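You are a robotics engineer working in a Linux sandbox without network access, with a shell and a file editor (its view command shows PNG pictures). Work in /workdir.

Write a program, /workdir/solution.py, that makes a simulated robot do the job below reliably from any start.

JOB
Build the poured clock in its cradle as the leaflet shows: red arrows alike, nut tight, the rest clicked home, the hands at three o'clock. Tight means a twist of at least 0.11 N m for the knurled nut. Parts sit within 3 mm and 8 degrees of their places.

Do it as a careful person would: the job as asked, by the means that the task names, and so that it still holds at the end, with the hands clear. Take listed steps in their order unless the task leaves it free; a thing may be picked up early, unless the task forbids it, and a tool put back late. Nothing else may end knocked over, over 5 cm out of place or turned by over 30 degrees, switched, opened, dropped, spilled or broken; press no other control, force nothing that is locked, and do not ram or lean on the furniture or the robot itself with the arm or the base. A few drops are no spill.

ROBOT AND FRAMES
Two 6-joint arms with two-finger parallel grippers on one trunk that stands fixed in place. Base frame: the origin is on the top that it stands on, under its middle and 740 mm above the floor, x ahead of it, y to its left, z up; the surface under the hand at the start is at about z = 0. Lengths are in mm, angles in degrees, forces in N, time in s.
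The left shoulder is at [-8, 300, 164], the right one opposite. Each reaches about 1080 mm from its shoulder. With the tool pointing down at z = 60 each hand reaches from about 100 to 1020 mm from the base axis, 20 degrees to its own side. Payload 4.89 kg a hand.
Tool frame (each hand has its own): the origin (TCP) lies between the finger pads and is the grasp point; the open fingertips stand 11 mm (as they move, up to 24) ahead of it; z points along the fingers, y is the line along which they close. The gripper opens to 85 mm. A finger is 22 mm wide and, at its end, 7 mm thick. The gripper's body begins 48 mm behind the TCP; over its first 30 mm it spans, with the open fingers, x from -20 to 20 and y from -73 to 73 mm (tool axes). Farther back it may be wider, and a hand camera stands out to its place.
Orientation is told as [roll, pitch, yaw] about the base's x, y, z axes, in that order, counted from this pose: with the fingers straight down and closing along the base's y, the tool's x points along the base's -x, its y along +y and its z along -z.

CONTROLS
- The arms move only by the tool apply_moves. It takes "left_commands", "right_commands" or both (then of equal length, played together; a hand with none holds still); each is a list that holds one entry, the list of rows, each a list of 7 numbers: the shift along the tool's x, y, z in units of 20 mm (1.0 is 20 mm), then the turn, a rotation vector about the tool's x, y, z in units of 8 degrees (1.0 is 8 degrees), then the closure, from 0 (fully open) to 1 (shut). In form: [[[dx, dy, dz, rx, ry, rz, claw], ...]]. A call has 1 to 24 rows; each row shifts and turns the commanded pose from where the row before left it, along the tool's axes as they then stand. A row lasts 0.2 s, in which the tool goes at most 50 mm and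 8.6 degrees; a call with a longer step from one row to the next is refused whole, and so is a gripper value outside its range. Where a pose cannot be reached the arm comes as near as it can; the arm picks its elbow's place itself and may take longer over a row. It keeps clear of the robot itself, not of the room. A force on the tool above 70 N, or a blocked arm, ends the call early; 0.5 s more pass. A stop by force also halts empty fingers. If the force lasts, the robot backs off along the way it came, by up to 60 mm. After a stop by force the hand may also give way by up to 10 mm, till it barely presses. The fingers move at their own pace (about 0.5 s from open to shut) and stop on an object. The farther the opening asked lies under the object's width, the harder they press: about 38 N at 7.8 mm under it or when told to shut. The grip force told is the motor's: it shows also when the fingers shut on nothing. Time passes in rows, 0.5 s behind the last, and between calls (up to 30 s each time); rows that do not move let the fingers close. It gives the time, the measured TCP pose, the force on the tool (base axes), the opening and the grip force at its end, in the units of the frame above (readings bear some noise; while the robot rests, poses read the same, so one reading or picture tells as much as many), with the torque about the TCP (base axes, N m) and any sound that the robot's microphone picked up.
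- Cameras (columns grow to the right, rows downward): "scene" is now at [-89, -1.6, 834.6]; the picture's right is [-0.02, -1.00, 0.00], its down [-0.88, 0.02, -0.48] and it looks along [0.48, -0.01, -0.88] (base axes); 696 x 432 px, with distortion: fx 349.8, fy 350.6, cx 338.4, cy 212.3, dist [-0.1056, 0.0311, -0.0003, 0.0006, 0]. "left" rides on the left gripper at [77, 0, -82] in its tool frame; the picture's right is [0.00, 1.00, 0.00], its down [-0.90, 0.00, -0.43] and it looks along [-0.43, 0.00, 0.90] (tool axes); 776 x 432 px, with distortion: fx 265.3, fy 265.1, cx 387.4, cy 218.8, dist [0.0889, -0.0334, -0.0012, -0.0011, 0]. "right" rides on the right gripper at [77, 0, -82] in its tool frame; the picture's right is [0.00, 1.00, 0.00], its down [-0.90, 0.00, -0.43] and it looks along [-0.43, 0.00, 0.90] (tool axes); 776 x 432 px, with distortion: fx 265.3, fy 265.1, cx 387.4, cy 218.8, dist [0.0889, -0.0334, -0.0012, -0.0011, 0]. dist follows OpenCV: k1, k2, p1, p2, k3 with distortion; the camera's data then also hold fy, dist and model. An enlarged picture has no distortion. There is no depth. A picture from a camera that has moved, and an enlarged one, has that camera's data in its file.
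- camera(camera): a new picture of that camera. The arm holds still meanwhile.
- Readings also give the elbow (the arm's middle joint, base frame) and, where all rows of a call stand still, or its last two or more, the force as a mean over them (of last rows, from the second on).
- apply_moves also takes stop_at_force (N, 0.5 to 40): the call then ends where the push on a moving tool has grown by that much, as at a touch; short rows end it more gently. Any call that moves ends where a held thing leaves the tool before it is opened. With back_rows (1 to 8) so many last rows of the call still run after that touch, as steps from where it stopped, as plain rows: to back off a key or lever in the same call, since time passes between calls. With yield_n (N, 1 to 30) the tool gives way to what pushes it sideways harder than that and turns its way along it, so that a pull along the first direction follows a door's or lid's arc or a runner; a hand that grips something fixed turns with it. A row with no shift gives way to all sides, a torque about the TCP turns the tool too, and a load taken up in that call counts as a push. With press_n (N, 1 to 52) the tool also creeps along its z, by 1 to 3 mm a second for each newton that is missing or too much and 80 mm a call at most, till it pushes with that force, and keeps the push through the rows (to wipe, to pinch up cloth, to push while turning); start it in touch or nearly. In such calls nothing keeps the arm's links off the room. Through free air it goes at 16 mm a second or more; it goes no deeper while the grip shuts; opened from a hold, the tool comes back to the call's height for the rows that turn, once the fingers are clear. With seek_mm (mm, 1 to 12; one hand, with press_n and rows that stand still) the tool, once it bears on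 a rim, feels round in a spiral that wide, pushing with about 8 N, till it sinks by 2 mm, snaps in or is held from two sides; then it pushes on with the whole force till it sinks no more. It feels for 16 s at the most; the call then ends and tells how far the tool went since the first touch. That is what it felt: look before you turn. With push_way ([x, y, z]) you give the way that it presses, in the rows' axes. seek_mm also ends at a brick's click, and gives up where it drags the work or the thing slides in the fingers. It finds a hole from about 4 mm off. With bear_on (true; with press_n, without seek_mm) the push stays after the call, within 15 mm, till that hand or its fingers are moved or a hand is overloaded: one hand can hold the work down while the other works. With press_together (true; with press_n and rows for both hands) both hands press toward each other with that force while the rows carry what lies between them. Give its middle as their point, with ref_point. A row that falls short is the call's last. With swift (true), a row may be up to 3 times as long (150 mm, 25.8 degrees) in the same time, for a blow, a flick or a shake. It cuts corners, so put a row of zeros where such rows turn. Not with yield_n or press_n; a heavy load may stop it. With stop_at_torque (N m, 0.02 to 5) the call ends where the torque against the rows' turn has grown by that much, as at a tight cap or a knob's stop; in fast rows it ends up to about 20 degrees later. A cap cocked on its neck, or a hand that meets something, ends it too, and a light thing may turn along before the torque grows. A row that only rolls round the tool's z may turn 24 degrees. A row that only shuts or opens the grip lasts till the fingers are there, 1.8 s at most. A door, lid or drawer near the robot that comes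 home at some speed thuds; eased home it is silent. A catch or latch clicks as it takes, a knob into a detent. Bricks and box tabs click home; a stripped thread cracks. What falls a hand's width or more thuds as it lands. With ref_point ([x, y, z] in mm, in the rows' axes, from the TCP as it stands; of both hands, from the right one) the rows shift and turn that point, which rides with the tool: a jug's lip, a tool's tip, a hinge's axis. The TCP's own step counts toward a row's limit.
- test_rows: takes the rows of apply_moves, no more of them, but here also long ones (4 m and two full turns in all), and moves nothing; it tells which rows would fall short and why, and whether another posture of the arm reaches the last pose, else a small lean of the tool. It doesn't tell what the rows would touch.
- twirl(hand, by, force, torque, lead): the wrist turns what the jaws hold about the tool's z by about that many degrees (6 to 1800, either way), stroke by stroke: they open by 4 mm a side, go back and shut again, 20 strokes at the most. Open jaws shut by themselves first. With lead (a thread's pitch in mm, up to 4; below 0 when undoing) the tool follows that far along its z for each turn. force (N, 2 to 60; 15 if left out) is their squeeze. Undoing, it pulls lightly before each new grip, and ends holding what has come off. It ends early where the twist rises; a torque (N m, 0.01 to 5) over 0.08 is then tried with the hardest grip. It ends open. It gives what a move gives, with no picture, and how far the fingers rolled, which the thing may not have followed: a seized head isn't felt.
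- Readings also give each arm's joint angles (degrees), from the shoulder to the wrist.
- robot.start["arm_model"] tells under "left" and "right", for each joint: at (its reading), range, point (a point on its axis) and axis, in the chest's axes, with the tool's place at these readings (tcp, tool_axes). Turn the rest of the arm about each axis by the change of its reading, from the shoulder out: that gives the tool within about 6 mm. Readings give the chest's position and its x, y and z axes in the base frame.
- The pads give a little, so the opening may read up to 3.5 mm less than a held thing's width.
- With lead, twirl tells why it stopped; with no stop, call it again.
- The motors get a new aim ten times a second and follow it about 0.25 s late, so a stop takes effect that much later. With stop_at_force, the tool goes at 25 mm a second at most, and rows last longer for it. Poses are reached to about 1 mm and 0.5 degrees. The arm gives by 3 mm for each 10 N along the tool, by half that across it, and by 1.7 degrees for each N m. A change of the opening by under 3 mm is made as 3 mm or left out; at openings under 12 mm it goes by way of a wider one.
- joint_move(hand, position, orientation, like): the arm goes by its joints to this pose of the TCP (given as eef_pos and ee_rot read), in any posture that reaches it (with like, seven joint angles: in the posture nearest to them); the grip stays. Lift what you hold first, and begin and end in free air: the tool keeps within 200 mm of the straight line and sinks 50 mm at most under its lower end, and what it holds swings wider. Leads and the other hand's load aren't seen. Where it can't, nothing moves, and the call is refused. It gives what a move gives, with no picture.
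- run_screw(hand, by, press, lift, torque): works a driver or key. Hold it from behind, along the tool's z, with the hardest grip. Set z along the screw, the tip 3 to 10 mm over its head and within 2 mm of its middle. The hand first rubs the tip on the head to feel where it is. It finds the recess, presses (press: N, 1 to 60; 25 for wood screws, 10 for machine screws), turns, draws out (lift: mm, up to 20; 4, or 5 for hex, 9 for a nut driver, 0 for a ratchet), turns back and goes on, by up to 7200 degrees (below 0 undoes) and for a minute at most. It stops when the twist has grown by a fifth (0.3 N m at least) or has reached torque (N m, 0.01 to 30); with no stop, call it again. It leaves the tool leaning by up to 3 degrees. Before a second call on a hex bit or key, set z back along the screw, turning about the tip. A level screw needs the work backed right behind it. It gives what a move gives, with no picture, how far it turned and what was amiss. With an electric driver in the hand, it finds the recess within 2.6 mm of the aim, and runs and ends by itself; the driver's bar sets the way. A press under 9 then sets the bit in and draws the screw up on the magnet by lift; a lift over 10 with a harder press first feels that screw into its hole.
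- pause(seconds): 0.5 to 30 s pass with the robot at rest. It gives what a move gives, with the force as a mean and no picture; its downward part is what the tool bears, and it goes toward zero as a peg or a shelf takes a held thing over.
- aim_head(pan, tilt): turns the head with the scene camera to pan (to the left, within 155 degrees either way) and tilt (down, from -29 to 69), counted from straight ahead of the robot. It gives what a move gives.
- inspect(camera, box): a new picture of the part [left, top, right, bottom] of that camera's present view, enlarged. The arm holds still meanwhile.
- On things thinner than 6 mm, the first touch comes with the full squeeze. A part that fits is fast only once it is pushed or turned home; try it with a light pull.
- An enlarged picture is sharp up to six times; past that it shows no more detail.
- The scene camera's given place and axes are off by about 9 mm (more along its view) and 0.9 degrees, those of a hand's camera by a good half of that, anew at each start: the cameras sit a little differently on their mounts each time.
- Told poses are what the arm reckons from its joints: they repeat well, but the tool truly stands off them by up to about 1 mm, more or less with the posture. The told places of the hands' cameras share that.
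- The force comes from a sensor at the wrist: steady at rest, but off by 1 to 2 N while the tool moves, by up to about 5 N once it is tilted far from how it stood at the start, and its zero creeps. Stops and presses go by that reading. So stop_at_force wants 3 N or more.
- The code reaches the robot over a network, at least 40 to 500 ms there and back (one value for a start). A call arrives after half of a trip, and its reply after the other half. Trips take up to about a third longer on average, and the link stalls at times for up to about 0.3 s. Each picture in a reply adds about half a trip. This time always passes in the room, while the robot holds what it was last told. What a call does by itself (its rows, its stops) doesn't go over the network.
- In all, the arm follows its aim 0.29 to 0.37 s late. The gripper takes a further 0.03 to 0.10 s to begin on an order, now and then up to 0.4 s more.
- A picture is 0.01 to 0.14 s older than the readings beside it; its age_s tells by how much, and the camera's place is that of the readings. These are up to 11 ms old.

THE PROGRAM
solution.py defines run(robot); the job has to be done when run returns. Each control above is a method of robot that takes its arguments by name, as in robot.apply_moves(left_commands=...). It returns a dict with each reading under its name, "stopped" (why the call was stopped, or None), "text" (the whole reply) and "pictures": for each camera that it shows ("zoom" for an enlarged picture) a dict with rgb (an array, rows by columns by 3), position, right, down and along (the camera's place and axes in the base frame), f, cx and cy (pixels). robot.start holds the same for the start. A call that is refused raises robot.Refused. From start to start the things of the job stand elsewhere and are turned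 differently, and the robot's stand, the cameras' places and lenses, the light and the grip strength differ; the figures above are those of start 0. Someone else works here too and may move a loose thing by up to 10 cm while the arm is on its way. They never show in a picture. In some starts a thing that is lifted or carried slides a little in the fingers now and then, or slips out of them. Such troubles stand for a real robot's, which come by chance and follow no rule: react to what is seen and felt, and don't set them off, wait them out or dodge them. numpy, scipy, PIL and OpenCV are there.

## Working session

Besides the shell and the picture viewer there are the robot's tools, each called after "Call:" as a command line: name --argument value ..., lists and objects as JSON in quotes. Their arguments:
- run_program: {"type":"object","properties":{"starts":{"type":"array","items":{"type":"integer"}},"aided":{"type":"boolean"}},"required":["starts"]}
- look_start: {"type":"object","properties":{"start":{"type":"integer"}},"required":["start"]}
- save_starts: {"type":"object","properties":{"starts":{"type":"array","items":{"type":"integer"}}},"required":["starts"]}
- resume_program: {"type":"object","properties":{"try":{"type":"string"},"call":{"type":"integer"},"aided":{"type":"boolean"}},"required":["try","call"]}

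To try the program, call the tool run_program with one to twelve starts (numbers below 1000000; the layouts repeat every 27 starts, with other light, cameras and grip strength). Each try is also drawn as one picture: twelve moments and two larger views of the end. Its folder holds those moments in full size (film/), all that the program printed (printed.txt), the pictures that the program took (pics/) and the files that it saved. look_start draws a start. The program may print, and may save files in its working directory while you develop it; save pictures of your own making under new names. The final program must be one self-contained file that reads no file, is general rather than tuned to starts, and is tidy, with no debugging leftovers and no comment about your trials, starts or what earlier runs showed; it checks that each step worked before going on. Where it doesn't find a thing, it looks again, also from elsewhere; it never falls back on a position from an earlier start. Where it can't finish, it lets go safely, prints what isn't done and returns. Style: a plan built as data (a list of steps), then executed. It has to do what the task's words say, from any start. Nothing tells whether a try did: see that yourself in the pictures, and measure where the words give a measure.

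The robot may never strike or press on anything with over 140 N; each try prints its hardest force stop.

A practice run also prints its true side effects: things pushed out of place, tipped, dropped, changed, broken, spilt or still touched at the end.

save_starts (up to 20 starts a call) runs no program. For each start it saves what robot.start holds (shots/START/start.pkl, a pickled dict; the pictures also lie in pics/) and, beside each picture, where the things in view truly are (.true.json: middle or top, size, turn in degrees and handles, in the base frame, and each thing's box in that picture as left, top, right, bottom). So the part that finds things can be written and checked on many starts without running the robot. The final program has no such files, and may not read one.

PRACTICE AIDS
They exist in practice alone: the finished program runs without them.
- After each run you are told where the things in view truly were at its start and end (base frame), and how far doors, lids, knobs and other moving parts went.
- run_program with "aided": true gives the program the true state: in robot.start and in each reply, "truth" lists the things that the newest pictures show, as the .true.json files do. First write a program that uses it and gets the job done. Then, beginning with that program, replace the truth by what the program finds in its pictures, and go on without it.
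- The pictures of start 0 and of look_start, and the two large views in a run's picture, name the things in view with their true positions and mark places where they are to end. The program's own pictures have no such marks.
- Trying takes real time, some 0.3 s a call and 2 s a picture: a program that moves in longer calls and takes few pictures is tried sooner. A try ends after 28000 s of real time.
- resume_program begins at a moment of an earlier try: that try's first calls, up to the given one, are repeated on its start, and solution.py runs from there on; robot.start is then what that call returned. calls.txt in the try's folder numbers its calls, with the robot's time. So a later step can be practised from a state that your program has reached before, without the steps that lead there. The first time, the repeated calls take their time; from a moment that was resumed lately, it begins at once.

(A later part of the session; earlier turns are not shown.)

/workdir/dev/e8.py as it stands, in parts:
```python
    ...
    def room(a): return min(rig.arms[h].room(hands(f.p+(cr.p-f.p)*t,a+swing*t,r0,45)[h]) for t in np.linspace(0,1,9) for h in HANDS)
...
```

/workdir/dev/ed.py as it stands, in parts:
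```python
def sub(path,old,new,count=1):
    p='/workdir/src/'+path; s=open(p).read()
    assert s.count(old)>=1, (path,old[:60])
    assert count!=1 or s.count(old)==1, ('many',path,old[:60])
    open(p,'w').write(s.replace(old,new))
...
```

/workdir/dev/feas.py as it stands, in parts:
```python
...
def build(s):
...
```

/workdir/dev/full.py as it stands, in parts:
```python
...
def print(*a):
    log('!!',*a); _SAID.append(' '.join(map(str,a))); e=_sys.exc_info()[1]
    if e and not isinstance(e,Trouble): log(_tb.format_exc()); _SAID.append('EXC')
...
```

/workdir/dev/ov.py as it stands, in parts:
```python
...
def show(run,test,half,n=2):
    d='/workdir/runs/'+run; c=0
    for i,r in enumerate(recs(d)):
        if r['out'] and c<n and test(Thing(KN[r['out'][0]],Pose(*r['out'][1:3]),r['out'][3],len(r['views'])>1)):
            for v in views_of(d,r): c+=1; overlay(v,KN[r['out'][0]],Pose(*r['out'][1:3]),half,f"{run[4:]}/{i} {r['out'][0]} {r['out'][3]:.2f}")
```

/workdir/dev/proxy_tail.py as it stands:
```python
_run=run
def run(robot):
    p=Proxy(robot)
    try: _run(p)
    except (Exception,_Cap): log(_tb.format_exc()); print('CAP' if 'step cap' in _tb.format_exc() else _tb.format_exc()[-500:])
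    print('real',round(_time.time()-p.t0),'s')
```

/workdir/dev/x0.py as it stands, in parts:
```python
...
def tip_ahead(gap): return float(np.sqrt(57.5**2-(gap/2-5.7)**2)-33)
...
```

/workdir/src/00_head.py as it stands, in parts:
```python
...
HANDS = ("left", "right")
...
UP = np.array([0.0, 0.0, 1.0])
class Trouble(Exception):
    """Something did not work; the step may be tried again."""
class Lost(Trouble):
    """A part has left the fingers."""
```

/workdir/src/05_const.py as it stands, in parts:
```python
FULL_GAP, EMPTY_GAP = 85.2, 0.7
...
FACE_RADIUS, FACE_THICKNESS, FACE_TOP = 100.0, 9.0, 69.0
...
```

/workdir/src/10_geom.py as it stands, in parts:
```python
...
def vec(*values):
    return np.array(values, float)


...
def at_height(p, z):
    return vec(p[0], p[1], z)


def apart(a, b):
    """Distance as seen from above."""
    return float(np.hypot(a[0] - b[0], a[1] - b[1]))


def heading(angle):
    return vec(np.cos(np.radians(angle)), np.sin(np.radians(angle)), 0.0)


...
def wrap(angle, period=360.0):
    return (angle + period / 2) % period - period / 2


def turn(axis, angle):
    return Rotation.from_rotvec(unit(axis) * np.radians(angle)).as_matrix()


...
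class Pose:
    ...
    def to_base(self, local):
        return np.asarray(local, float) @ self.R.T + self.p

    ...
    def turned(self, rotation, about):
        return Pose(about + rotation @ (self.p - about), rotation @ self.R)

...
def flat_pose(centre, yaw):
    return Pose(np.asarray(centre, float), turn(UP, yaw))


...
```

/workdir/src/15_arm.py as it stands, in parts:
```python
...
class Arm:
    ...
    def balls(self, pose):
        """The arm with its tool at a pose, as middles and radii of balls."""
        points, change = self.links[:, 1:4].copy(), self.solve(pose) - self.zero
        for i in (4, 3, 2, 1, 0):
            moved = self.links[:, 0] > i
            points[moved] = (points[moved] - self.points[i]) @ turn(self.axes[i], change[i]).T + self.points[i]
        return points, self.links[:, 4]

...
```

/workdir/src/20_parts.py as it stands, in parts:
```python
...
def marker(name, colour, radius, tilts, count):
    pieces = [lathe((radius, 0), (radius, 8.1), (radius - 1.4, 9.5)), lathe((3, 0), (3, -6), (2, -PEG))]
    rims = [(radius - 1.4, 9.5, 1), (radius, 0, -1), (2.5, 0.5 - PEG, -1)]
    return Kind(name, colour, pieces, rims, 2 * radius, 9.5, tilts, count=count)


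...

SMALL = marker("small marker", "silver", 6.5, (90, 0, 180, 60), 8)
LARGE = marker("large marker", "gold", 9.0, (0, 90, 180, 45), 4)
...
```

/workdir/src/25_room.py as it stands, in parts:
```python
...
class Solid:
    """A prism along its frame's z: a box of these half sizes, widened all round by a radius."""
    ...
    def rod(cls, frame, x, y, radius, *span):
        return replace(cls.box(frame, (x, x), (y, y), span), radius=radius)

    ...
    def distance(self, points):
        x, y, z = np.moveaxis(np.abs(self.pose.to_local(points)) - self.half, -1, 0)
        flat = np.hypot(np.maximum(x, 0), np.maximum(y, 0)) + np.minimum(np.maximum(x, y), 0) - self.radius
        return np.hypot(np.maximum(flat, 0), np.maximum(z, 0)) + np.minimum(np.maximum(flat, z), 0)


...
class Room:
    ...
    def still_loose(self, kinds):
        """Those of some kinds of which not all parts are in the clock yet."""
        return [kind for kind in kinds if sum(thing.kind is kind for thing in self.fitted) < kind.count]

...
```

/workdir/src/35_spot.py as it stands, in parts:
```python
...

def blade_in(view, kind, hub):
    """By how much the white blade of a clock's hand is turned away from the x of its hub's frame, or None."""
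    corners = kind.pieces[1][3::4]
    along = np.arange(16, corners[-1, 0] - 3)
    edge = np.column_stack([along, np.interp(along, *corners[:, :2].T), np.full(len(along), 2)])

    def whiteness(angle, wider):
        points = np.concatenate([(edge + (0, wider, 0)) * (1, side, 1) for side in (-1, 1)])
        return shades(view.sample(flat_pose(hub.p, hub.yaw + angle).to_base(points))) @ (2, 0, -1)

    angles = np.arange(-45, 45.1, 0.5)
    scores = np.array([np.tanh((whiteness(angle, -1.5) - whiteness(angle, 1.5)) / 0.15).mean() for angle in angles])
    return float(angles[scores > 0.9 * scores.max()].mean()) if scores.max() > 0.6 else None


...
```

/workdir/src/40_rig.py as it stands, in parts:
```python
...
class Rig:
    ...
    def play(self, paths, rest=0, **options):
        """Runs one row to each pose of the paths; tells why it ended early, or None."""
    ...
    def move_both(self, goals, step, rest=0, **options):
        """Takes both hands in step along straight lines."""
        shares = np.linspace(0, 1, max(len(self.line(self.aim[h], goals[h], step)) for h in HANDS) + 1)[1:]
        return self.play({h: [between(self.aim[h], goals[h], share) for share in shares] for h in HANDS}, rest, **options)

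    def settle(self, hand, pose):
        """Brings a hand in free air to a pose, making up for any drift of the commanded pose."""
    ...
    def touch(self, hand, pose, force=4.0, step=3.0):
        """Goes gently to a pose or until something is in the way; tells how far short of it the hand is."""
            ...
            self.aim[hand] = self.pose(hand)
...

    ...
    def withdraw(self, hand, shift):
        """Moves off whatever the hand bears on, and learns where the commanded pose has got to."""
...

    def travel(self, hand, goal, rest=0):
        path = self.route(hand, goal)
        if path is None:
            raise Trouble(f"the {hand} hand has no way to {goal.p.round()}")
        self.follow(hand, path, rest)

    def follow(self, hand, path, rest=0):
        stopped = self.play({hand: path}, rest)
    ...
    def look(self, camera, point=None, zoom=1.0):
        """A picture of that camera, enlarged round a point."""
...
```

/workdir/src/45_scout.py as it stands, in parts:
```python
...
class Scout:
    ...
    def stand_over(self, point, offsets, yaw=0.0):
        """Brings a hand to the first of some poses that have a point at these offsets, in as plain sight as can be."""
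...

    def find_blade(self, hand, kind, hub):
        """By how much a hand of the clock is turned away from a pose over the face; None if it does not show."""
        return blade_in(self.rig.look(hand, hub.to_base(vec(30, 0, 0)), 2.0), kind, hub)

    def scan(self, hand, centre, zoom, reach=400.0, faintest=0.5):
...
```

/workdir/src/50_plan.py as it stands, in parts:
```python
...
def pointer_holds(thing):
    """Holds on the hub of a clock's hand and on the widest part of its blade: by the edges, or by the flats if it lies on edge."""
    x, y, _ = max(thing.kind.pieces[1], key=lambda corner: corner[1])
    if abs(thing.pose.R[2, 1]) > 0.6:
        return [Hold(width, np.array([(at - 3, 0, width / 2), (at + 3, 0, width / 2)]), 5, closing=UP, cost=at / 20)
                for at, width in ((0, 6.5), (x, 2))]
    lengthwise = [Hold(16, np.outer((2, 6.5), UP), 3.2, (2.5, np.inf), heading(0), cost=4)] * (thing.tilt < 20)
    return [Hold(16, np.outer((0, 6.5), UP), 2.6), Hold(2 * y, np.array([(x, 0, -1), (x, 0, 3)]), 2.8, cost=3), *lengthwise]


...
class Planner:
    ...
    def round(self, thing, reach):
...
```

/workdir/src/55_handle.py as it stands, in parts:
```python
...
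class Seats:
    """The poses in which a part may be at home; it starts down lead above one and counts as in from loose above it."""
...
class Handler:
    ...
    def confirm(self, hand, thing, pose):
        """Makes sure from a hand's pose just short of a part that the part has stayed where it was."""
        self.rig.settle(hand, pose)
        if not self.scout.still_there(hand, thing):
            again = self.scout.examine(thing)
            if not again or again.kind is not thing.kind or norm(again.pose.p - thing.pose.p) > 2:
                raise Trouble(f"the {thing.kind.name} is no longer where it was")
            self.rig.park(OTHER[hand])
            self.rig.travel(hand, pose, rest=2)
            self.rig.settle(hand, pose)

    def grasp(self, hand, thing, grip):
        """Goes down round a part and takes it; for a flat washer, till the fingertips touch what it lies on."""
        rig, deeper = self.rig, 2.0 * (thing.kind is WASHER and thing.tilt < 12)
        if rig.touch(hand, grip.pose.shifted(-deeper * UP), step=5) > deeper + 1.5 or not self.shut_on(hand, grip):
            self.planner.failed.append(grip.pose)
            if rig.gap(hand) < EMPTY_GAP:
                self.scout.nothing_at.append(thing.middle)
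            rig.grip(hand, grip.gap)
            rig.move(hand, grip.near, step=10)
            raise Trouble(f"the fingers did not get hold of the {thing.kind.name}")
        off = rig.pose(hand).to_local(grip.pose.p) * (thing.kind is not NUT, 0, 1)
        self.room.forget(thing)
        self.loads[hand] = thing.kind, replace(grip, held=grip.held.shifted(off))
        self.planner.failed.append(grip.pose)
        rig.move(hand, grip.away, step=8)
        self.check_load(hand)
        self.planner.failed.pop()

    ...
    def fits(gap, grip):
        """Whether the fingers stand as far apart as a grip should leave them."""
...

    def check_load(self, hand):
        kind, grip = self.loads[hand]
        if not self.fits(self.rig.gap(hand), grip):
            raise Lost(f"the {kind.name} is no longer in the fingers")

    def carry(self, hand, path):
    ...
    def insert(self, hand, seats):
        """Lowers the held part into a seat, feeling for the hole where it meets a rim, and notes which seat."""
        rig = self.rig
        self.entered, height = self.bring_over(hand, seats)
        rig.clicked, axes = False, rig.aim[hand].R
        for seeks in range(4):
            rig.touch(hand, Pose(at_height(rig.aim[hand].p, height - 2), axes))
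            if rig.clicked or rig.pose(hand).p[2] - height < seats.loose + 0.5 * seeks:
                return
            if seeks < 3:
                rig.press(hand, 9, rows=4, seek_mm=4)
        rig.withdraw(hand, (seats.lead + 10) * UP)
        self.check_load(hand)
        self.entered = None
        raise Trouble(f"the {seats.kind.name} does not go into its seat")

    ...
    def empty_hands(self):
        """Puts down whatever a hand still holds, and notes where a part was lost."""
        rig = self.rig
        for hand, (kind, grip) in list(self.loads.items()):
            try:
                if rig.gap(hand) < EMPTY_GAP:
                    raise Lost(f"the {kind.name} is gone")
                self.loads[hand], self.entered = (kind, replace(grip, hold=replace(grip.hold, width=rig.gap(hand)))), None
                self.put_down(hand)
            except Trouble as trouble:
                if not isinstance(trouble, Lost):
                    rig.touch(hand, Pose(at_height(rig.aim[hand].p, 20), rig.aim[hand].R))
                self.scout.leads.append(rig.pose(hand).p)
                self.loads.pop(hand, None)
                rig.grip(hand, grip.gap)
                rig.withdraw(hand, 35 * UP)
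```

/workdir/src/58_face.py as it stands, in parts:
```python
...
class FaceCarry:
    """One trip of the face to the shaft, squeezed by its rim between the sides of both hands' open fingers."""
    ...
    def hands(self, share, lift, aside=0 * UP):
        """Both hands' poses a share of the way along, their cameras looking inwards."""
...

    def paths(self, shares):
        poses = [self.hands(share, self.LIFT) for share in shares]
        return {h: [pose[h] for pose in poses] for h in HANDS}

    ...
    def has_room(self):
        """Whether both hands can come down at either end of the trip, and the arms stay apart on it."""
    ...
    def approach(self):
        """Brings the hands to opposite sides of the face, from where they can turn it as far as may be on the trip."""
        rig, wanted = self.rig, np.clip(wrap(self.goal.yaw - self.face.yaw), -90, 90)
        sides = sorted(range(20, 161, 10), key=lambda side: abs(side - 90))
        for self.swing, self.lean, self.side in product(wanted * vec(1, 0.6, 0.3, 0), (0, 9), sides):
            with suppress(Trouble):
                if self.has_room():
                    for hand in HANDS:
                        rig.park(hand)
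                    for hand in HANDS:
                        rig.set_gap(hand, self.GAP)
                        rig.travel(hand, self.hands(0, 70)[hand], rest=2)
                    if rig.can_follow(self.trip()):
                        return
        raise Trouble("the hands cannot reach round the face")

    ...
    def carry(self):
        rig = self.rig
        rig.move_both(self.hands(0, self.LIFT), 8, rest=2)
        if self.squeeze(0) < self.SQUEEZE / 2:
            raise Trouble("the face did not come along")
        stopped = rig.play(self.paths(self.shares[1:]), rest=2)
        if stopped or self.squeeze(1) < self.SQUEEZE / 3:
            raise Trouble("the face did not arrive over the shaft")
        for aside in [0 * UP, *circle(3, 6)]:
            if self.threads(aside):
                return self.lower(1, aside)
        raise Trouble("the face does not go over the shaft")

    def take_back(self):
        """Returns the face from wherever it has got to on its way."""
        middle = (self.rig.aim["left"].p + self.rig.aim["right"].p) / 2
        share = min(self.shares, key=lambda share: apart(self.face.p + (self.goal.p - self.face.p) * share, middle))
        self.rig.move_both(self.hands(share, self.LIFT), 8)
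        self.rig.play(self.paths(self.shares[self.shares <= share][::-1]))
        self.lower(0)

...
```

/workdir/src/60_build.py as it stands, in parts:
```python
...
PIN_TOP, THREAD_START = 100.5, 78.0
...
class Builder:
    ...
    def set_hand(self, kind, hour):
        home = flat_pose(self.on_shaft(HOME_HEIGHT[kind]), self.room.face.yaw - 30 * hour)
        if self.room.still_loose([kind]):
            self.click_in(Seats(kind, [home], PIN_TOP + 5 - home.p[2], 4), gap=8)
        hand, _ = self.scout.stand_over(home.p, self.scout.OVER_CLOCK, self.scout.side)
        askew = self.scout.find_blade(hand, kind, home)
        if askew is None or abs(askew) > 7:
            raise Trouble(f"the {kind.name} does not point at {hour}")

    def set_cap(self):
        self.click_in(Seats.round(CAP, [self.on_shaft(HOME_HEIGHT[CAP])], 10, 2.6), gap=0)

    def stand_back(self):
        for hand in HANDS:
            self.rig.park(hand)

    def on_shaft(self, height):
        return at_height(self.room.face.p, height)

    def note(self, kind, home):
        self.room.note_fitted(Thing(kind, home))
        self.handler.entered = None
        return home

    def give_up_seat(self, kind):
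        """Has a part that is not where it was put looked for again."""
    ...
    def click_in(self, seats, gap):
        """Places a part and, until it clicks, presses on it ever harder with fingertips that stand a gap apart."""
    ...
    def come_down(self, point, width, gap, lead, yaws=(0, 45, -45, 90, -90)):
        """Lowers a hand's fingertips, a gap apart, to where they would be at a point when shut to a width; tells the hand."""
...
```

```bash
cd /workdir && cat > tmp/e.py <<'E'
from ed import *
sub('58_face.py','''    def paths(self, shares):
        poses = [self.hands(share, self.LIFT) for share in shares]
''','''    def on_the_way(self, share):
        """As hands, with the face low enough to pass under a shoulder, and near the shaft high enough to pass over that."""
        return self.hands(share, np.interp((1 - share) * apart(self.face.p, self.goal.p), (145, 190), (self.LIFT, 14)))

    def paths(self, shares):
        poses = [self.on_the_way(share) for share in shares]
''')
sub('58_face.py','rig.move_both(self.hands(0, self.LIFT), 8, rest=2)','rig.move_both(self.on_the_way(0), 8, rest=2)')
sub('58_face.py','self.rig.move_both(self.hands(share, self.LIFT), 8)','self.rig.move_both(self.on_the_way(share), 8)')
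sub('58_face.py','''                        rig.travel(hand, self.hands(0, 70)[hand], rest=2)
''','''                        rig.travel(hand, self.hands(0, 70)[hand])
''')
sub('55_handle.py','''            self.rig.travel(hand, pose, rest=2)
            self.rig.settle(hand, pose)
''','''            self.rig.travel(hand, pose)
''')
sub('40_rig.py','''    def travel(self, hand, goal, rest=0):''','''    def travel(self, hand, goal):''')
sub('40_rig.py','''        self.follow(hand, path, rest)

    def follow''','''        self.follow(hand, path, rest=2)
        self.settle(hand, goal)

    def follow''')
sub('55_handle.py','''    def check_load(self, hand):
        kind, grip = self.loads[hand]
        if not self.fits(self.rig.gap(hand), grip):
            raise Lost(f"the {kind.name} is no longer in the fingers")
''','''    def check_load(self, hand):
        kind, grip = self.loads[hand]
        if not self.fits(self.rig.gap(hand), grip):
            raise Lost(f"the {kind.name} is no longer in the fingers")
''')
sub('55_handle.py','''            rig.touch(hand, Pose(at_height(rig.aim[hand].p, height - 2), axes))
            if rig.clicked''','''            rig.touch(hand, Pose(at_height(rig.aim[hand].p, height - 2), axes))
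            self.check_load(hand)
            if rig.clicked''')
sub('55_handle.py','''        """Puts down whatever a hand still holds, and notes where a part was lost."""''','''        """Puts down whatever a hand still holds, but lets go on the spot at a seat; notes where a part was lost."""''')
sub('55_handle.py','''                if rig.gap(hand) < EMPTY_GAP:
                    raise Lost(f"the {kind.name} is gone")
                self.loads[hand], self.entered = (kind, replace(grip, hold=replace(grip.hold, width=rig.gap(hand)))), None
''','''                if self.entered or rig.gap(hand) < EMPTY_GAP:
                    raise Lost(f"the {kind.name} is gone")
                self.loads[hand] = kind, replace(grip, hold=replace(grip.hold, width=rig.gap(hand)))
''')
sub('60_build.py','''        if self.room.still_loose([kind]):
            self.click_in(Seats(kind, [home], PIN_TOP + 5 - home.p[2], 4), gap=8)
        hand, _ = self.scout.stand_over(home.p, self.scout.OVER_CLOCK, self.scout.side)
        askew = self.scout.find_blade(hand, kind, home)
        if askew is None or abs(askew) > 7:
            raise Trouble(f"the {kind.name} does not point at {hour}")
''','''        if self.room.still_loose([kind]):
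            seats = Seats(kind, [home], PIN_TOP + 5 - home.p[2], 4)
            if self.handler.entered:
                self.point_hand(kind, home)
            self.click_in(seats, gap=8)
        if not self.point_hand(kind, home):
            raise Trouble(f"the {kind.name} does not point at {hour}")

    def point_hand(self, kind, home):
        """Gently takes a hand of the clock round the shaft between open fingertips if it is askew; tells whether it points right."""
        rig, (along, half, _) = self.rig, widest_corner(kind)
        for limit in (5, 5, 5, 5, 6, 7):
            hand, _ = self.scout.stand_over(home.p, self.scout.OVER_CLOCK, self.scout.side)
            askew = self.scout.find_blade(hand, kind, home, (0, 90, -90, 180))
            if askew is None or abs(askew) < limit:
                return askew is not None
            now, gap = home.yaw + askew, 2 * half + 8
            hand = self.come_down(home.p + along * heading(now) - 2.5 * UP, gap, gap, lead=25, yaws=[wrap(now, 180), wrap(now, 180) + 180])
            angles = np.linspace(0, np.clip(askew, -45, 45) + np.sign(askew) * np.degrees(4 / along), 13)[1:]
            rig.play({hand: [rig.aim[hand].turned(turn(UP, -angle), home.p) for angle in angles]}, stop_at_force=4)
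            rig.withdraw(hand, 30 * UP)
        return False
''')
sub('45_scout.py','''    def find_blade(self, hand, kind, hub):
        """By how much a hand of the clock is turned away from a pose over the face; None if it does not show."""
        return blade_in(self.rig.look(hand, hub.to_base(vec(30, 0, 0)), 2.0), kind, hub)
''','''    def find_blade(self, hand, kind, hub, quarters=(0,)):
        """By how much a hand of the clock is turned away from a pose over the face; None if it does not show."""
        view = self.rig.look(hand, hub.to_base(vec(30, 0, 0)), 2.0)
        found = (blade_in(view, kind, hub, quarter + np.arange(-45, 45.1, 0.5)) for quarter in quarters)
        return next((angle for angle in found if angle is not None), None)
''')
sub('35_spot.py','''def blade_in(view, kind, hub):
    """By how much the white blade of a clock's hand is turned away from the x of its hub's frame, or None."""''','''def blade_in(view, kind, hub, angles):
    """By which of some angles the white blade of a clock's hand is turned away from the x of its hub's frame, or None."""''')
sub('35_spot.py','''    angles = np.arange(-45, 45.1, 0.5)
''','')
sub('50_plan.py','x, y, _ = max(thing.kind.pieces[1], key=lambda corner: corner[1])','x, y, _ = widest_corner(thing.kind)')
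sub('20_parts.py','''SMALL = marker(''','''def widest_corner(kind):
    """Where the blade of a clock's hand is widest."""
    return max(kind.pieces[1], key=lambda corner: corner[1])


SMALL = marker(''')
E
dev/py ../tmp/e.py; grep -n "travel(" src/*.py; grep -h '^<< find_blade' runs/04[45]*/log.txt | awk '{printf "%s ", $3}'; echo
cat > tmp/x.py <<'E'
from feas import *
for s in range(27):
    try: rig,room,pl=build(s)
    except Exception as e: print(s,'ERR'); continue
    if not room.face: print(s,'noface'); continue
    goal=flat_pose(at_height(room.cradle.p,FACE_TOP),2); fc=FaceCarry(rig,room,goal)
    wanted=np.clip(wrap(goal.yaw-fc.face.yaw),-90,90); sides = sorted(range(20, 161, 10), key=lambda side: abs(side - 90))
    for fc.swing,fc.lean,fc.side in product(wanted*vec(1,.6,.3,0),(0,9),sides):
        if fc.has_room(): break
    else: print(s,'NO ROOM'); continue
    fc.radius=fc.RADIUS; out=[]
    for f in (lambda sh:fc.hands(sh,50),fc.on_the_way):
        m=999
        for sh in fc.shares:
            H=f(sh); c=(H['left'].p+H['right'].p)/2; z=c[2]-tip_ahead(60)+3
            disc=Solid.rod(flat_pose(at_height(c,z),0),0,0,100,0,9)
            for h in HANDS:
                p,r=rig.arms[h].balls(H[h]); m=min(m,(disc.distance(p)-r).min())
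        out.append(round(m))
    if out[0]<45: print(s,fc.side,fc.lean,round(fc.swing),round(apart(goal.p,fc.face.p)),out)
E
dev/py ../tmp/x.py
```

```text
src/40_rig.py:175:    def travel(self, hand, goal):
src/55_handle.py:84:            self.rig.travel(hand, pose)
src/58_face.py:60:                        rig.travel(hand, self.hands(0, 70)[hand])
0.25 1.0 -0.9 -0.25 -0.25 0.5 -0.5 -0.25 0.75 1.25 1.0 -0.5 0.25 1.25 0.25 -0.25 0.75 -0.5 -1.0 1.5 -0.5 -0.75 0.75 -2.0 -0.25 -0.75 0.25 1.0 -2.0 -2.0 -0.25 0.5 0.25 -0.5 0.8333333333333334 -1.0 -0.75 -0.75 -0.75 1.5 0.25 -0.25 -0.5 0.25 0.0 -0.5 -0.5833333333333334 -1.75 0.0 -1.0 1.5 1.0 0.5 0.0 -0.5 -2.0 0.25 0.25 -0.75 -0.75 0.25 0.0 0.25 -1.5 0.75 0.25 0.3 0.0 12.75 1.0 0.0 0.5 0.5 -0.75 0.5 -0.75 -1.0 -0.75 -0.5 6.25 0.25 0.25 1.25 
2 80 0 -26 302 [15, 41]
15 80 0 -22 274 [3, 32]
21 70 0 -74 292 [23, 47]
25 70 0 -64 276 [15, 41]
```

```bash
cd /workdir && ls src dev runs | head -100 && cat dev/build.sh dev/mk.sh && wc -l src/*
```

```text
dev:
build.sh
data.py
drop.py
e1.py
e10.py
e11.py
e12.py
e13.py
e14.py
e15.py
e16.py
e2.py
e3.py
e4.py
e5.py
e6.py
e7.py
e8.py
e9.py
ed.py
feas.py
fit_test.py
full.py
id_test.py
idv.py
layouts.py
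lg.sh
lib0.py
map.py
mk.sh
mont.py
off.py
ov.py
p29.py
plan_test.py
plate_test.py
proxy.py
proxy_head.py
proxy_tail.py
py
see.py
self_test.py
snaps.py
spy.py
st.sh
vis0.py
x0.py
x1.py

runs:
003_start0
004_start0
005_start0
006_start0
006_start1
007_start2
007_start3
007_start4
007_start5
007_start6
007_start7
008_start0
008_start1
008_start3
009_start2
010_start0
010_start1
010_start11
010_start12
010_start16
010_start17
010_start20
010_start22
010_start3
010_start5
010_start6
010_start9
011_start0
011_start1
011_start11
011_start16
011_start20
011_start22
011_start5
011_start9
012_start0
013_start0
014_start0
015_start0
016_start0
017_start0
018_start0
019_start0
020_start0
021_start1
022_start13
022_start18
022_start21
022_start25
#!/bin/bash
# build.sh [experiment.py] : dev build with logging proxy ; build.sh final : clean build
cd /workdir
if [ "$1" = final ]; then cat src/*.py > solution.py; else cat src/*.py "$@" dev/proxy.py > solution.py; fi
python3 -m py_compile solution.py
#!/bin/bash
# mk.sh ["python dict args for CFG"] [extra files] : dev build of the whole program
cd /workdir; echo "CFG=dict($1)" > tmp/cfg.py; shift
cat src/*.py dev/x1.py dev/proxy_head.py dev/spy.py dev/full.py "$@" tmp/cfg.py dev/proxy_tail.py > solution.py; python3 -m py_compile solution.py
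    32 src/00_head.py
    18 src/05_const.py
   116 src/10_geom.py
    94 src/15_arm.py
    74 src/20_parts.py
   199 src/25_room.py
    50 src/26_hand.py
    66 src/30_view.py
    79 src/32_fit.py
   154 src/33_outline.py
   106 src/34_find.py
   286 src/35_spot.py
   232 src/40_rig.py
   276 src/45_scout.py
   344 src/50_plan.py
   286 src/55_handle.py
   139 src/58_face.py
   257 src/60_build.py
  2808 total
```

```bash
cd /workdir && cat src/60_build.py src/58_face.py
```

```text
# ---------------------------------------------------------------- the job

PIN_TOP, THREAD_START = 100.5, 78.0
HOME_HEIGHT = {WASHER: FACE_TOP, NUT: 72.0, HOUR_HAND: 82.0, MINUTE_HAND: 89.0, CAP: 95.5}
NUT_TORQUE = 0.16


class Builder:
    """The steps of the job. Each checks its own result, raises Trouble if that is wanting, and can be taken up again."""

    def __init__(self, robot):
        self.rig = Rig(robot)
        self.scout = Scout(self.rig)
        self.room = self.handler = None
        self.free_sockets = {LARGE: [0, 3, 6, 9], SMALL: [1, 2, 4, 5, 7, 8, 10, 11]}

    def look_round(self):
        self.scout.find_fixtures()
        self.room, self.handler = self.scout.room, Handler(self.rig, self.scout)
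        self.room.drying_block = [Solid.rod(self.scout.find_face(), 0, 0, 52, -FACE_TOP, -FACE_THICKNESS)]
        self.scout.survey()

    def clear_cradle(self):
        """Moves aside the parts that the face would cover; looks longer while the kit is not all accounted for."""
        centre, empty_looks = self.room.cradle.p, 0

        def covered_later(thing):
            return thing.kind is not MOVEMENT and apart(thing.middle, centre) < CLOCK_ZONE

        for look in range(7):
            self.scout.look_round(centre, self.scout.side + 30 * look + vec(45, 135, -135, -45))
            moved = {thing: self.handler.work_free(thing) for thing in self.scout.each(covered_later)}
            if any(moved.values()):
                continue
            if any(apart(thing.middle, centre) < PLATE_RADIUS + 5 for thing in moved):
                break
            empty_looks += 1
            if self.room.complete or empty_looks > 1:
                return
        raise Trouble("a part cannot be got out of the cradle")

    def seat_movement(self):
        cradle = self.room.cradle
        poses = [flat_pose(at_height(cradle.p, NEST_FLOOR), cradle.yaw + turned) for turned in (0, 90, 180, 270)]
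        self.lay_in(Seats(MOVEMENT, poses, 18, 3), gap=24)

    def lay_face(self):
        """Lays the face a little anticlockwise, as the nut will take it along."""
        goal = flat_pose(at_height(self.room.cradle.p, FACE_TOP), self.room.cradle.yaw + 2)
        for _ in range(4):
            face = self.scout.find_face()
            if apart(face.p, goal.p) < 3 and abs(wrap(face.yaw - goal.yaw)) < 3.5:
                return
            FaceCarry(self.rig, self.room, goal).run()
            self.room.face = goal
        raise Trouble("the face does not lie as the cradle's arrow shows")

    def thread_washer(self):
        self.lay_in(Seats.round(WASHER, [self.on_shaft(FACE_TOP)], PIN_TOP + 5 - FACE_TOP, 5), gap=13)

    def screw_nut(self):
        rig, home = self.rig, flat_pose(self.on_shaft(HOME_HEIGHT[NUT]), 0)
        self.place(Seats.round(NUT, [self.on_shaft(THREAD_START)], PIN_TOP + 5 - THREAD_START, 2.5))
        for _ in range(5):
            hand, above = self.feel_top(NUT, home, 12, lead=25)
            if not -2.3 < above < 10:
                rig.withdraw(hand, 30 * UP)
                self.give_up_seat(NUT)
            hand = self.come_down(home.p + (max(above, 0) + 3) * UP, NUT.width, 30, lead=25)
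            tight = rig.twirl(hand, float(np.clip(360 * (above + 1), 360, 1100)), NUT_TORQUE, lead=1.0)
            rig.withdraw(hand, 30 * UP)
            if tight and abs(above) < 2:
                return self.note(NUT, home)
        raise Trouble("the nut does not get tight")

    def measure_face(self):
        if apart(self.scout.find_face().p, self.room.cradle.p) > 3:
            raise Trouble("the face has shifted in the cradle")

    def square_face(self):
        """Turns the face back by its six o'clock marker if it has crept round on the shaft."""
        rig, cradle = self.rig, self.room.cradle
        for limit in (3.5, 3.5, 4.5, 6):
            face = self.scout.find_face_by_markers()
            if abs(wrap(face.yaw - cradle.yaw)) < limit:
                return
            marker, goal = (flat_pose(face.p, yaw).to_base(SOCKETS[6]) for yaw in (face.yaw, cradle.yaw))
            hand = self.come_down(marker + 2.5 * UP, 24, 24, lead=15, yaws=[cradle.yaw])
            rig.touch(hand, rig.aim[hand].shifted(goal - marker + 3 * unit(goal - marker)), force=10, step=1.5)
            rig.move(hand, rig.aim[hand].shifted(-2 * unit(goal - marker)))
            rig.withdraw(hand, 30 * UP)
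        raise Trouble("the face does not turn back to where the arrows are alike")

    def set_marker(self, kind):
        sockets = {i: self.room.face.to_base(SOCKETS[i]) for i in self.free_sockets[kind]}
        home = self.click_in(Seats.round(kind, sockets.values(), PEG + 6, 4), gap=0)
        self.free_sockets[kind].remove(min(sockets, key=lambda i: apart(sockets[i], home.p)))

    def set_hand(self, kind, hour):
        home = flat_pose(self.on_shaft(HOME_HEIGHT[kind]), self.room.face.yaw - 30 * hour)
        if self.room.still_loose([kind]):
            seats = Seats(kind, [home], PIN_TOP + 5 - home.p[2], 4)
            if self.handler.entered:
                self.point_hand(kind, home)
            self.click_in(seats, gap=8)
        if not self.point_hand(kind, home):
            raise Trouble(f"the {kind.name} does not point at {hour}")

    def point_hand(self, kind, home):
        """Gently takes a hand of the clock round the shaft between open fingertips if it is askew; tells whether it points right."""
        rig, (along, half, _) = self.rig, widest_corner(kind)
        for limit in (5, 5, 5, 5, 6, 7):
            hand, _ = self.scout.stand_over(home.p, self.scout.OVER_CLOCK, self.scout.side)
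            askew = self.scout.find_blade(hand, kind, home, (0, 90, -90, 180))
            if askew is None or abs(askew) < limit:
                return askew is not None
            now, gap = home.yaw + askew, 2 * half + 8
            hand = self.come_down(home.p + along * heading(now) - 2.5 * UP, gap, gap, lead=25, yaws=[wrap(now, 180), wrap(now, 180) + 180])
            angles = np.linspace(0, np.clip(askew, -45, 45) + np.sign(askew) * np.degrees(4 / along), 13)[1:]
            rig.play({hand: [rig.aim[hand].turned(turn(UP, -angle), home.p) for angle in angles]}, stop_at_force=4)
            rig.withdraw(hand, 30 * UP)
        return False

    def set_cap(self):
        self.click_in(Seats.round(CAP, [self.on_shaft(HOME_HEIGHT[CAP])], 10, 2.6), gap=0)

    def stand_back(self):
        for hand in HANDS:
            self.rig.park(hand)

    def on_shaft(self, height):
        return at_height(self.room.face.p, height)

    def note(self, kind, home):
        self.room.note_fitted(Thing(kind, home))
        self.handler.entered = None
        return home

    def give_up_seat(self, kind):
        """Has a part that is not where it was put looked for again."""
        self.scout.leads.append(self.handler.entered.p)
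        self.handler.entered = None
        raise Trouble(f"the {kind.name} is not in its seat")

    def place(self, seats, force=0):
        """Fetches a part, lowers it into a seat and lets go, unless an earlier try may have left it there; tells where."""
        if self.handler.entered is None:
            hand = self.handler.fetch(seats)
            self.handler.insert(hand, seats)
            if force and not self.rig.clicked:
                self.rig.press(hand, force)
                self.rig.press(hand, 3, rows=5)
            self.handler.let_go(hand)
        return self.handler.entered

    def lay_in(self, seats, gap):
        """Places a part and feels with fingertips that stand a gap apart whether it lies right down."""
        home = self.place(seats)
        hand, above = self.feel_top(seats.kind, home, gap, lead=25)
        self.rig.withdraw(hand, 50 * UP)
        return self.note(seats.kind, home) if -1.6 < above < 2.5 else self.give_up_seat(seats.kind)

    def click_in(self, seats, gap):
        """Places a part and, until it clicks, presses on it ever harder with fingertips that stand a gap apart."""
        rig, kind, home = self.rig, seats.kind, self.place(seats, force=14)
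        if not rig.clicked:
            hand, above = self.feel_top(kind, home, gap, lead=12)
            for force in (20, 32, 44, 52) if -2.5 < above < 4 else ():
                if not rig.clicked:
                    rig.press(hand, force, rows=10)
            rig.withdraw(hand, 45 * UP)
        if not rig.clicked:
            hand, above = self.feel_top(kind, home, gap, lead=12)
            rig.withdraw(hand, 20 * UP)
            if not -2.5 < above < 4:
                self.give_up_seat(kind)
            if above > 0.8:
                raise Trouble(f"the {kind.name} has not clicked home")
        return self.note(kind, home)

    def come_down(self, point, width, gap, lead, yaws=(0, 45, -45, 90, -90)):
        """Lowers a hand's fingertips, a gap apart, to where they would be at a point when shut to a width; tells the hand."""
        rig = self.rig
        for hand, yaw in product(sorted(HANDS, key=lambda h: apart(rig.aim[h].p, point)), yaws):
            pose = Pose(point + tip_ahead(width) * UP, tool_down(yaw))
            if rig.arms[hand].can_take(pose):
                rig.park(OTHER[hand])
                if rig.aim[hand].p[2] < pose.p[2] + lead:
                    rig.withdraw(hand, (pose.p[2] + lead - rig.aim[hand].p[2]) * UP)
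                if path := rig.route(hand, pose.shifted(lead * UP), [pose]):
                    rig.grip(hand, gap)
                    rig.follow(hand, path, rest=2)
                    rig.settle(hand, pose.shifted(lead * UP))
                    rig.touch(hand, pose)
                    return hand
        raise Trouble(f"no hand reaches {point.round()}")

    def feel_top(self, kind, home, gap, lead):
        """Brings fingertips down on a part; tells the hand, and how far above its home the part stands."""
        hand = self.come_down(home.p + (kind.height - 3) * UP, gap, gap, lead + 3)
        return hand, self.rig.pose(hand).p[2] - tip_ahead(gap) - home.p[2] - kind.height

    def recover(self):
        """Gets the hands empty and out of the way, and has things looked at from another side next time."""
        self.scout.side = wrap(self.scout.side + 70)
        with suppress(Trouble, self.rig.robot.Refused):
            if self.handler:
                self.handler.empty_hands()
            self.stand_back()


@dataclass
class Step:
    words: str
    action: callable
    arguments: tuple = ()


PLAN = [
    Step("find the cradle, the rack, the face and the loose parts", Builder.look_round),
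    Step("move aside what the face would cover", Builder.clear_cradle),
    Step("lay the movement in the nest", Builder.seat_movement),
    Step("lay the face on it, red arrows alike", Builder.lay_face),
    Step("put the washer on the shaft", Builder.thread_washer),
    Step("screw the nut tight", Builder.screw_nut),
    Step("check that the face has kept its place", Builder.measure_face),
    *[Step(f"click large marker {n + 1} of 4 home", Builder.set_marker, (LARGE,)) for n in range(4)],
    Step("check that the red arrows are still alike", Builder.square_face),
    *[Step(f"click small marker {n + 1} of 8 home", Builder.set_marker, (SMALL,)) for n in range(8)],
    Step("check the red arrows once more", Builder.square_face),
    Step("click the hour hand on, pointing at three", Builder.set_hand, (HOUR_HAND, 3)),
    Step("click the minute hand on, pointing at twelve", Builder.set_hand, (MINUTE_HAND, 12)),
    Step("click the cap on", Builder.set_cap),
    Step("take the hands clear", Builder.stand_back),
]
ATTEMPTS = 8


def carry_out(builder, step):
    """Tries a step until it has worked, whatever it was that went wrong; tells whether it has."""
    for _ in range(ATTEMPTS):
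        try:
            step.action(builder, *step.arguments)
            return True
        except Exception as trouble:
            print(f"{step.words}: {trouble}")
            builder.recover()
    return False


def run(robot):
    builder = Builder(robot)
    for number, step in enumerate(PLAN):
        if not carry_out(builder, step):
            print("Not done:", "; ".join(step.words for step in PLAN[number:]))
            return
    print("The clock is built.")
# ---------------------------------------------------------------- carrying the face

class FaceCarry:
    """One trip of the face to the shaft, squeezed by its rim between the sides of both hands' open fingers."""

    GAP, LIFT, SQUEEZE = 60.0, 50.0, 14.0
    RADIUS = np.sqrt(FACE_RADIUS ** 2 - (GAP / 2) ** 2)

    def __init__(self, rig, room, goal):
        self.rig, self.planner, self.face, self.goal = rig, Planner(rig, copy(room)), room.face, goal
        self.planner.room.face = None
        self.swing, self.lean, self.side, self.radius, self.zero = 0.0, 0.0, 90.0, self.RADIUS + 8, None

    def hands(self, share, lift, aside=0 * UP):
        """Both hands' poses a share of the way along, their cameras looking inwards."""
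        side = self.side + self.swing * (share - 0.5)
        centre = self.face.p + (self.goal.p - self.face.p) * share + aside + (lift - FACE_THICKNESS) * UP
        return {h: holding(vec(-PAD / 2, 0, tip_ahead(self.GAP) - 3), centre + SIDE[h] * self.radius * heading(side),
                           tool_axes(side + 180 * (h == "left"), -self.lean)) for h in HANDS}

    def on_the_way(self, share):
        """As hands, with the face low enough to pass under a shoulder, and near the shaft high enough to pass over that."""
        return self.hands(share, np.interp((1 - share) * apart(self.face.p, self.goal.p), (145, 190), (self.LIFT, 14)))

    def paths(self, shares):
        poses = [self.on_the_way(share) for share in shares]
        return {h: [pose[h] for pose in poses] for h in HANDS}

    @property
    def shares(self):
        return np.linspace(0, 1, int(max(apart(self.face.p, self.goal.p) / 14, abs(self.swing) / 3.5, 1)) + 2)

    def trip(self):
        """Both hands' paths from the face's place to the shaft, as close together as they may come."""
        self.radius = self.RADIUS - 10
        ends, way = (self.hands(0, 0), self.hands(1, 0)), self.paths(self.shares)
        self.radius = self.RADIUS + 8
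        return {h: [ends[0][h], *way[h], ends[1][h]] for h in HANDS}

    def has_room(self):
        """Whether both hands can come down at either end of the trip, and the arms stay apart on it."""
        arms, trip = self.rig.arms, self.trip()
        return (all(arms[h].can_take(pose) for h in HANDS for pose in trip[h])
                and all(self.rig.keeps_off(trip[h], self.rig.tall, 4) for h in HANDS)
                and all(self.planner.allows(h, self.hands(share, 0)[h], self.GAP, rise=70) for share, h in product((0, 1), HANDS))
                and all(gap_between(*arms["left"].balls(left), *arms["right"].balls(right)) > 40
                        for left, right in zip(trip["left"], trip["right"])))

    def approach(self):
        """Brings the hands to opposite sides of the face, from where they can turn it as far as may be on the trip."""
        rig, wanted = self.rig, np.clip(wrap(self.goal.yaw - self.face.yaw), -90, 90)
        sides = sorted(range(20, 161, 10), key=lambda side: abs(side - 90))
        for self.swing, self.lean, self.side in product(wanted * vec(1, 0.6, 0.3, 0), (0, 9), sides):
            with suppress(Trouble):
                if self.has_room():
                    for hand in HANDS:
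                        rig.park(hand)
                    for hand in HANDS:
                        rig.set_gap(hand, self.GAP)
                        rig.travel(hand, self.hands(0, 70)[hand])
                    if rig.can_follow(self.trip()):
                        return
        raise Trouble("the hands cannot reach round the face")

    def squeeze(self, share):
        """The smaller of the forces with which the hands press on the rim."""
        inward = heading(self.side + self.swing * (share - 0.5))
        return min(SIDE[h] * (self.rig.force(h) - self.zero[h]) @ inward for h in HANDS)

    def take(self):
        rig = self.rig
        seen, rings = face_from_rings([rig.look(hand, self.face.p, 1.2) for hand in HANDS], self.face)
        if rings < 6 or apart(seen.p, self.face.p) > 3:
            raise Trouble("the face is no longer where it was")
        rig.move_both(self.hands(0, 25), 25)
        if rig.move_both(self.hands(0, 0), 5, rest=2, stop_at_force=6):
            raise Trouble("the fingers met something beside the face")
        self.zero = {h: rig.force(h) for h in HANDS}
        for self.radius in self.RADIUS + vec(1, -1, -3, -4, -5, -6, -7, -8, -9):
            rig.move_both(self.hands(0, 0), 1.5, rest=2)
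            if self.squeeze(0) > self.SQUEEZE:
                return
        raise Trouble("the hands get no hold on the face")

    def lower(self, share, aside=0 * UP):
        """Lets the face down till it bears on something, where the hands give way by themselves."""
        self.rig.move_both(self.hands(share, -3, aside), 4, stop_at_force=6)

    def threads(self, aside):
        """Lets the face down over the tip of the shaft without easing the squeeze; tells whether the tip found the hole."""
        borne = []
        for lift in (self.LIFT - 4, 41, 37, 33):
            self.rig.move_both(self.hands(1, lift, aside), 2, rest=2)
            borne.append(sum(self.rig.force(h)[2] for h in HANDS))
            if borne[-1] - borne[0] > 7:
                self.rig.move_both(self.hands(1, self.LIFT - 4, aside), 4)
                return False
        return True

    def carry(self):
        rig = self.rig
        rig.move_both(self.on_the_way(0), 8, rest=2)
        if self.squeeze(0) < self.SQUEEZE / 2:
            raise Trouble("the face did not come along")
        stopped = rig.play(self.paths(self.shares[1:]), rest=2)
        if stopped or self.squeeze(1) < self.SQUEEZE / 3:
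            raise Trouble("the face did not arrive over the shaft")
        for aside in [0 * UP, *circle(3, 6)]:
            if self.threads(aside):
                return self.lower(1, aside)
        raise Trouble("the face does not go over the shaft")

    def take_back(self):
        """Returns the face from wherever it has got to on its way."""
        middle = (self.rig.aim["left"].p + self.rig.aim["right"].p) / 2
        share = min(self.shares, key=lambda share: apart(self.face.p + (self.goal.p - self.face.p) * share, middle))
        self.rig.move_both(self.on_the_way(share), 8)
        self.rig.play(self.paths(self.shares[self.shares <= share][::-1]))
        self.lower(0)

    def let_go(self):
        rig = self.rig
        rig.play({h: [Pose(rig.aim[h].to_base(vec(out, 0, 0)), rig.aim[h].R) for out in (1, 2, 3, 5, 8, 12, 16)] for h in HANDS})
        rig.move_both({h: rig.aim[h].shifted(80 * UP) for h in HANDS}, 30, rest=2)
        rig.aim = {h: rig.pose(h) for h in HANDS}

    def run(self):
        self.approach()
        try:
            self.take()
            try:
                self.carry()
            except Trouble:
                self.take_back()
                raise
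        finally:
            self.let_go()
```

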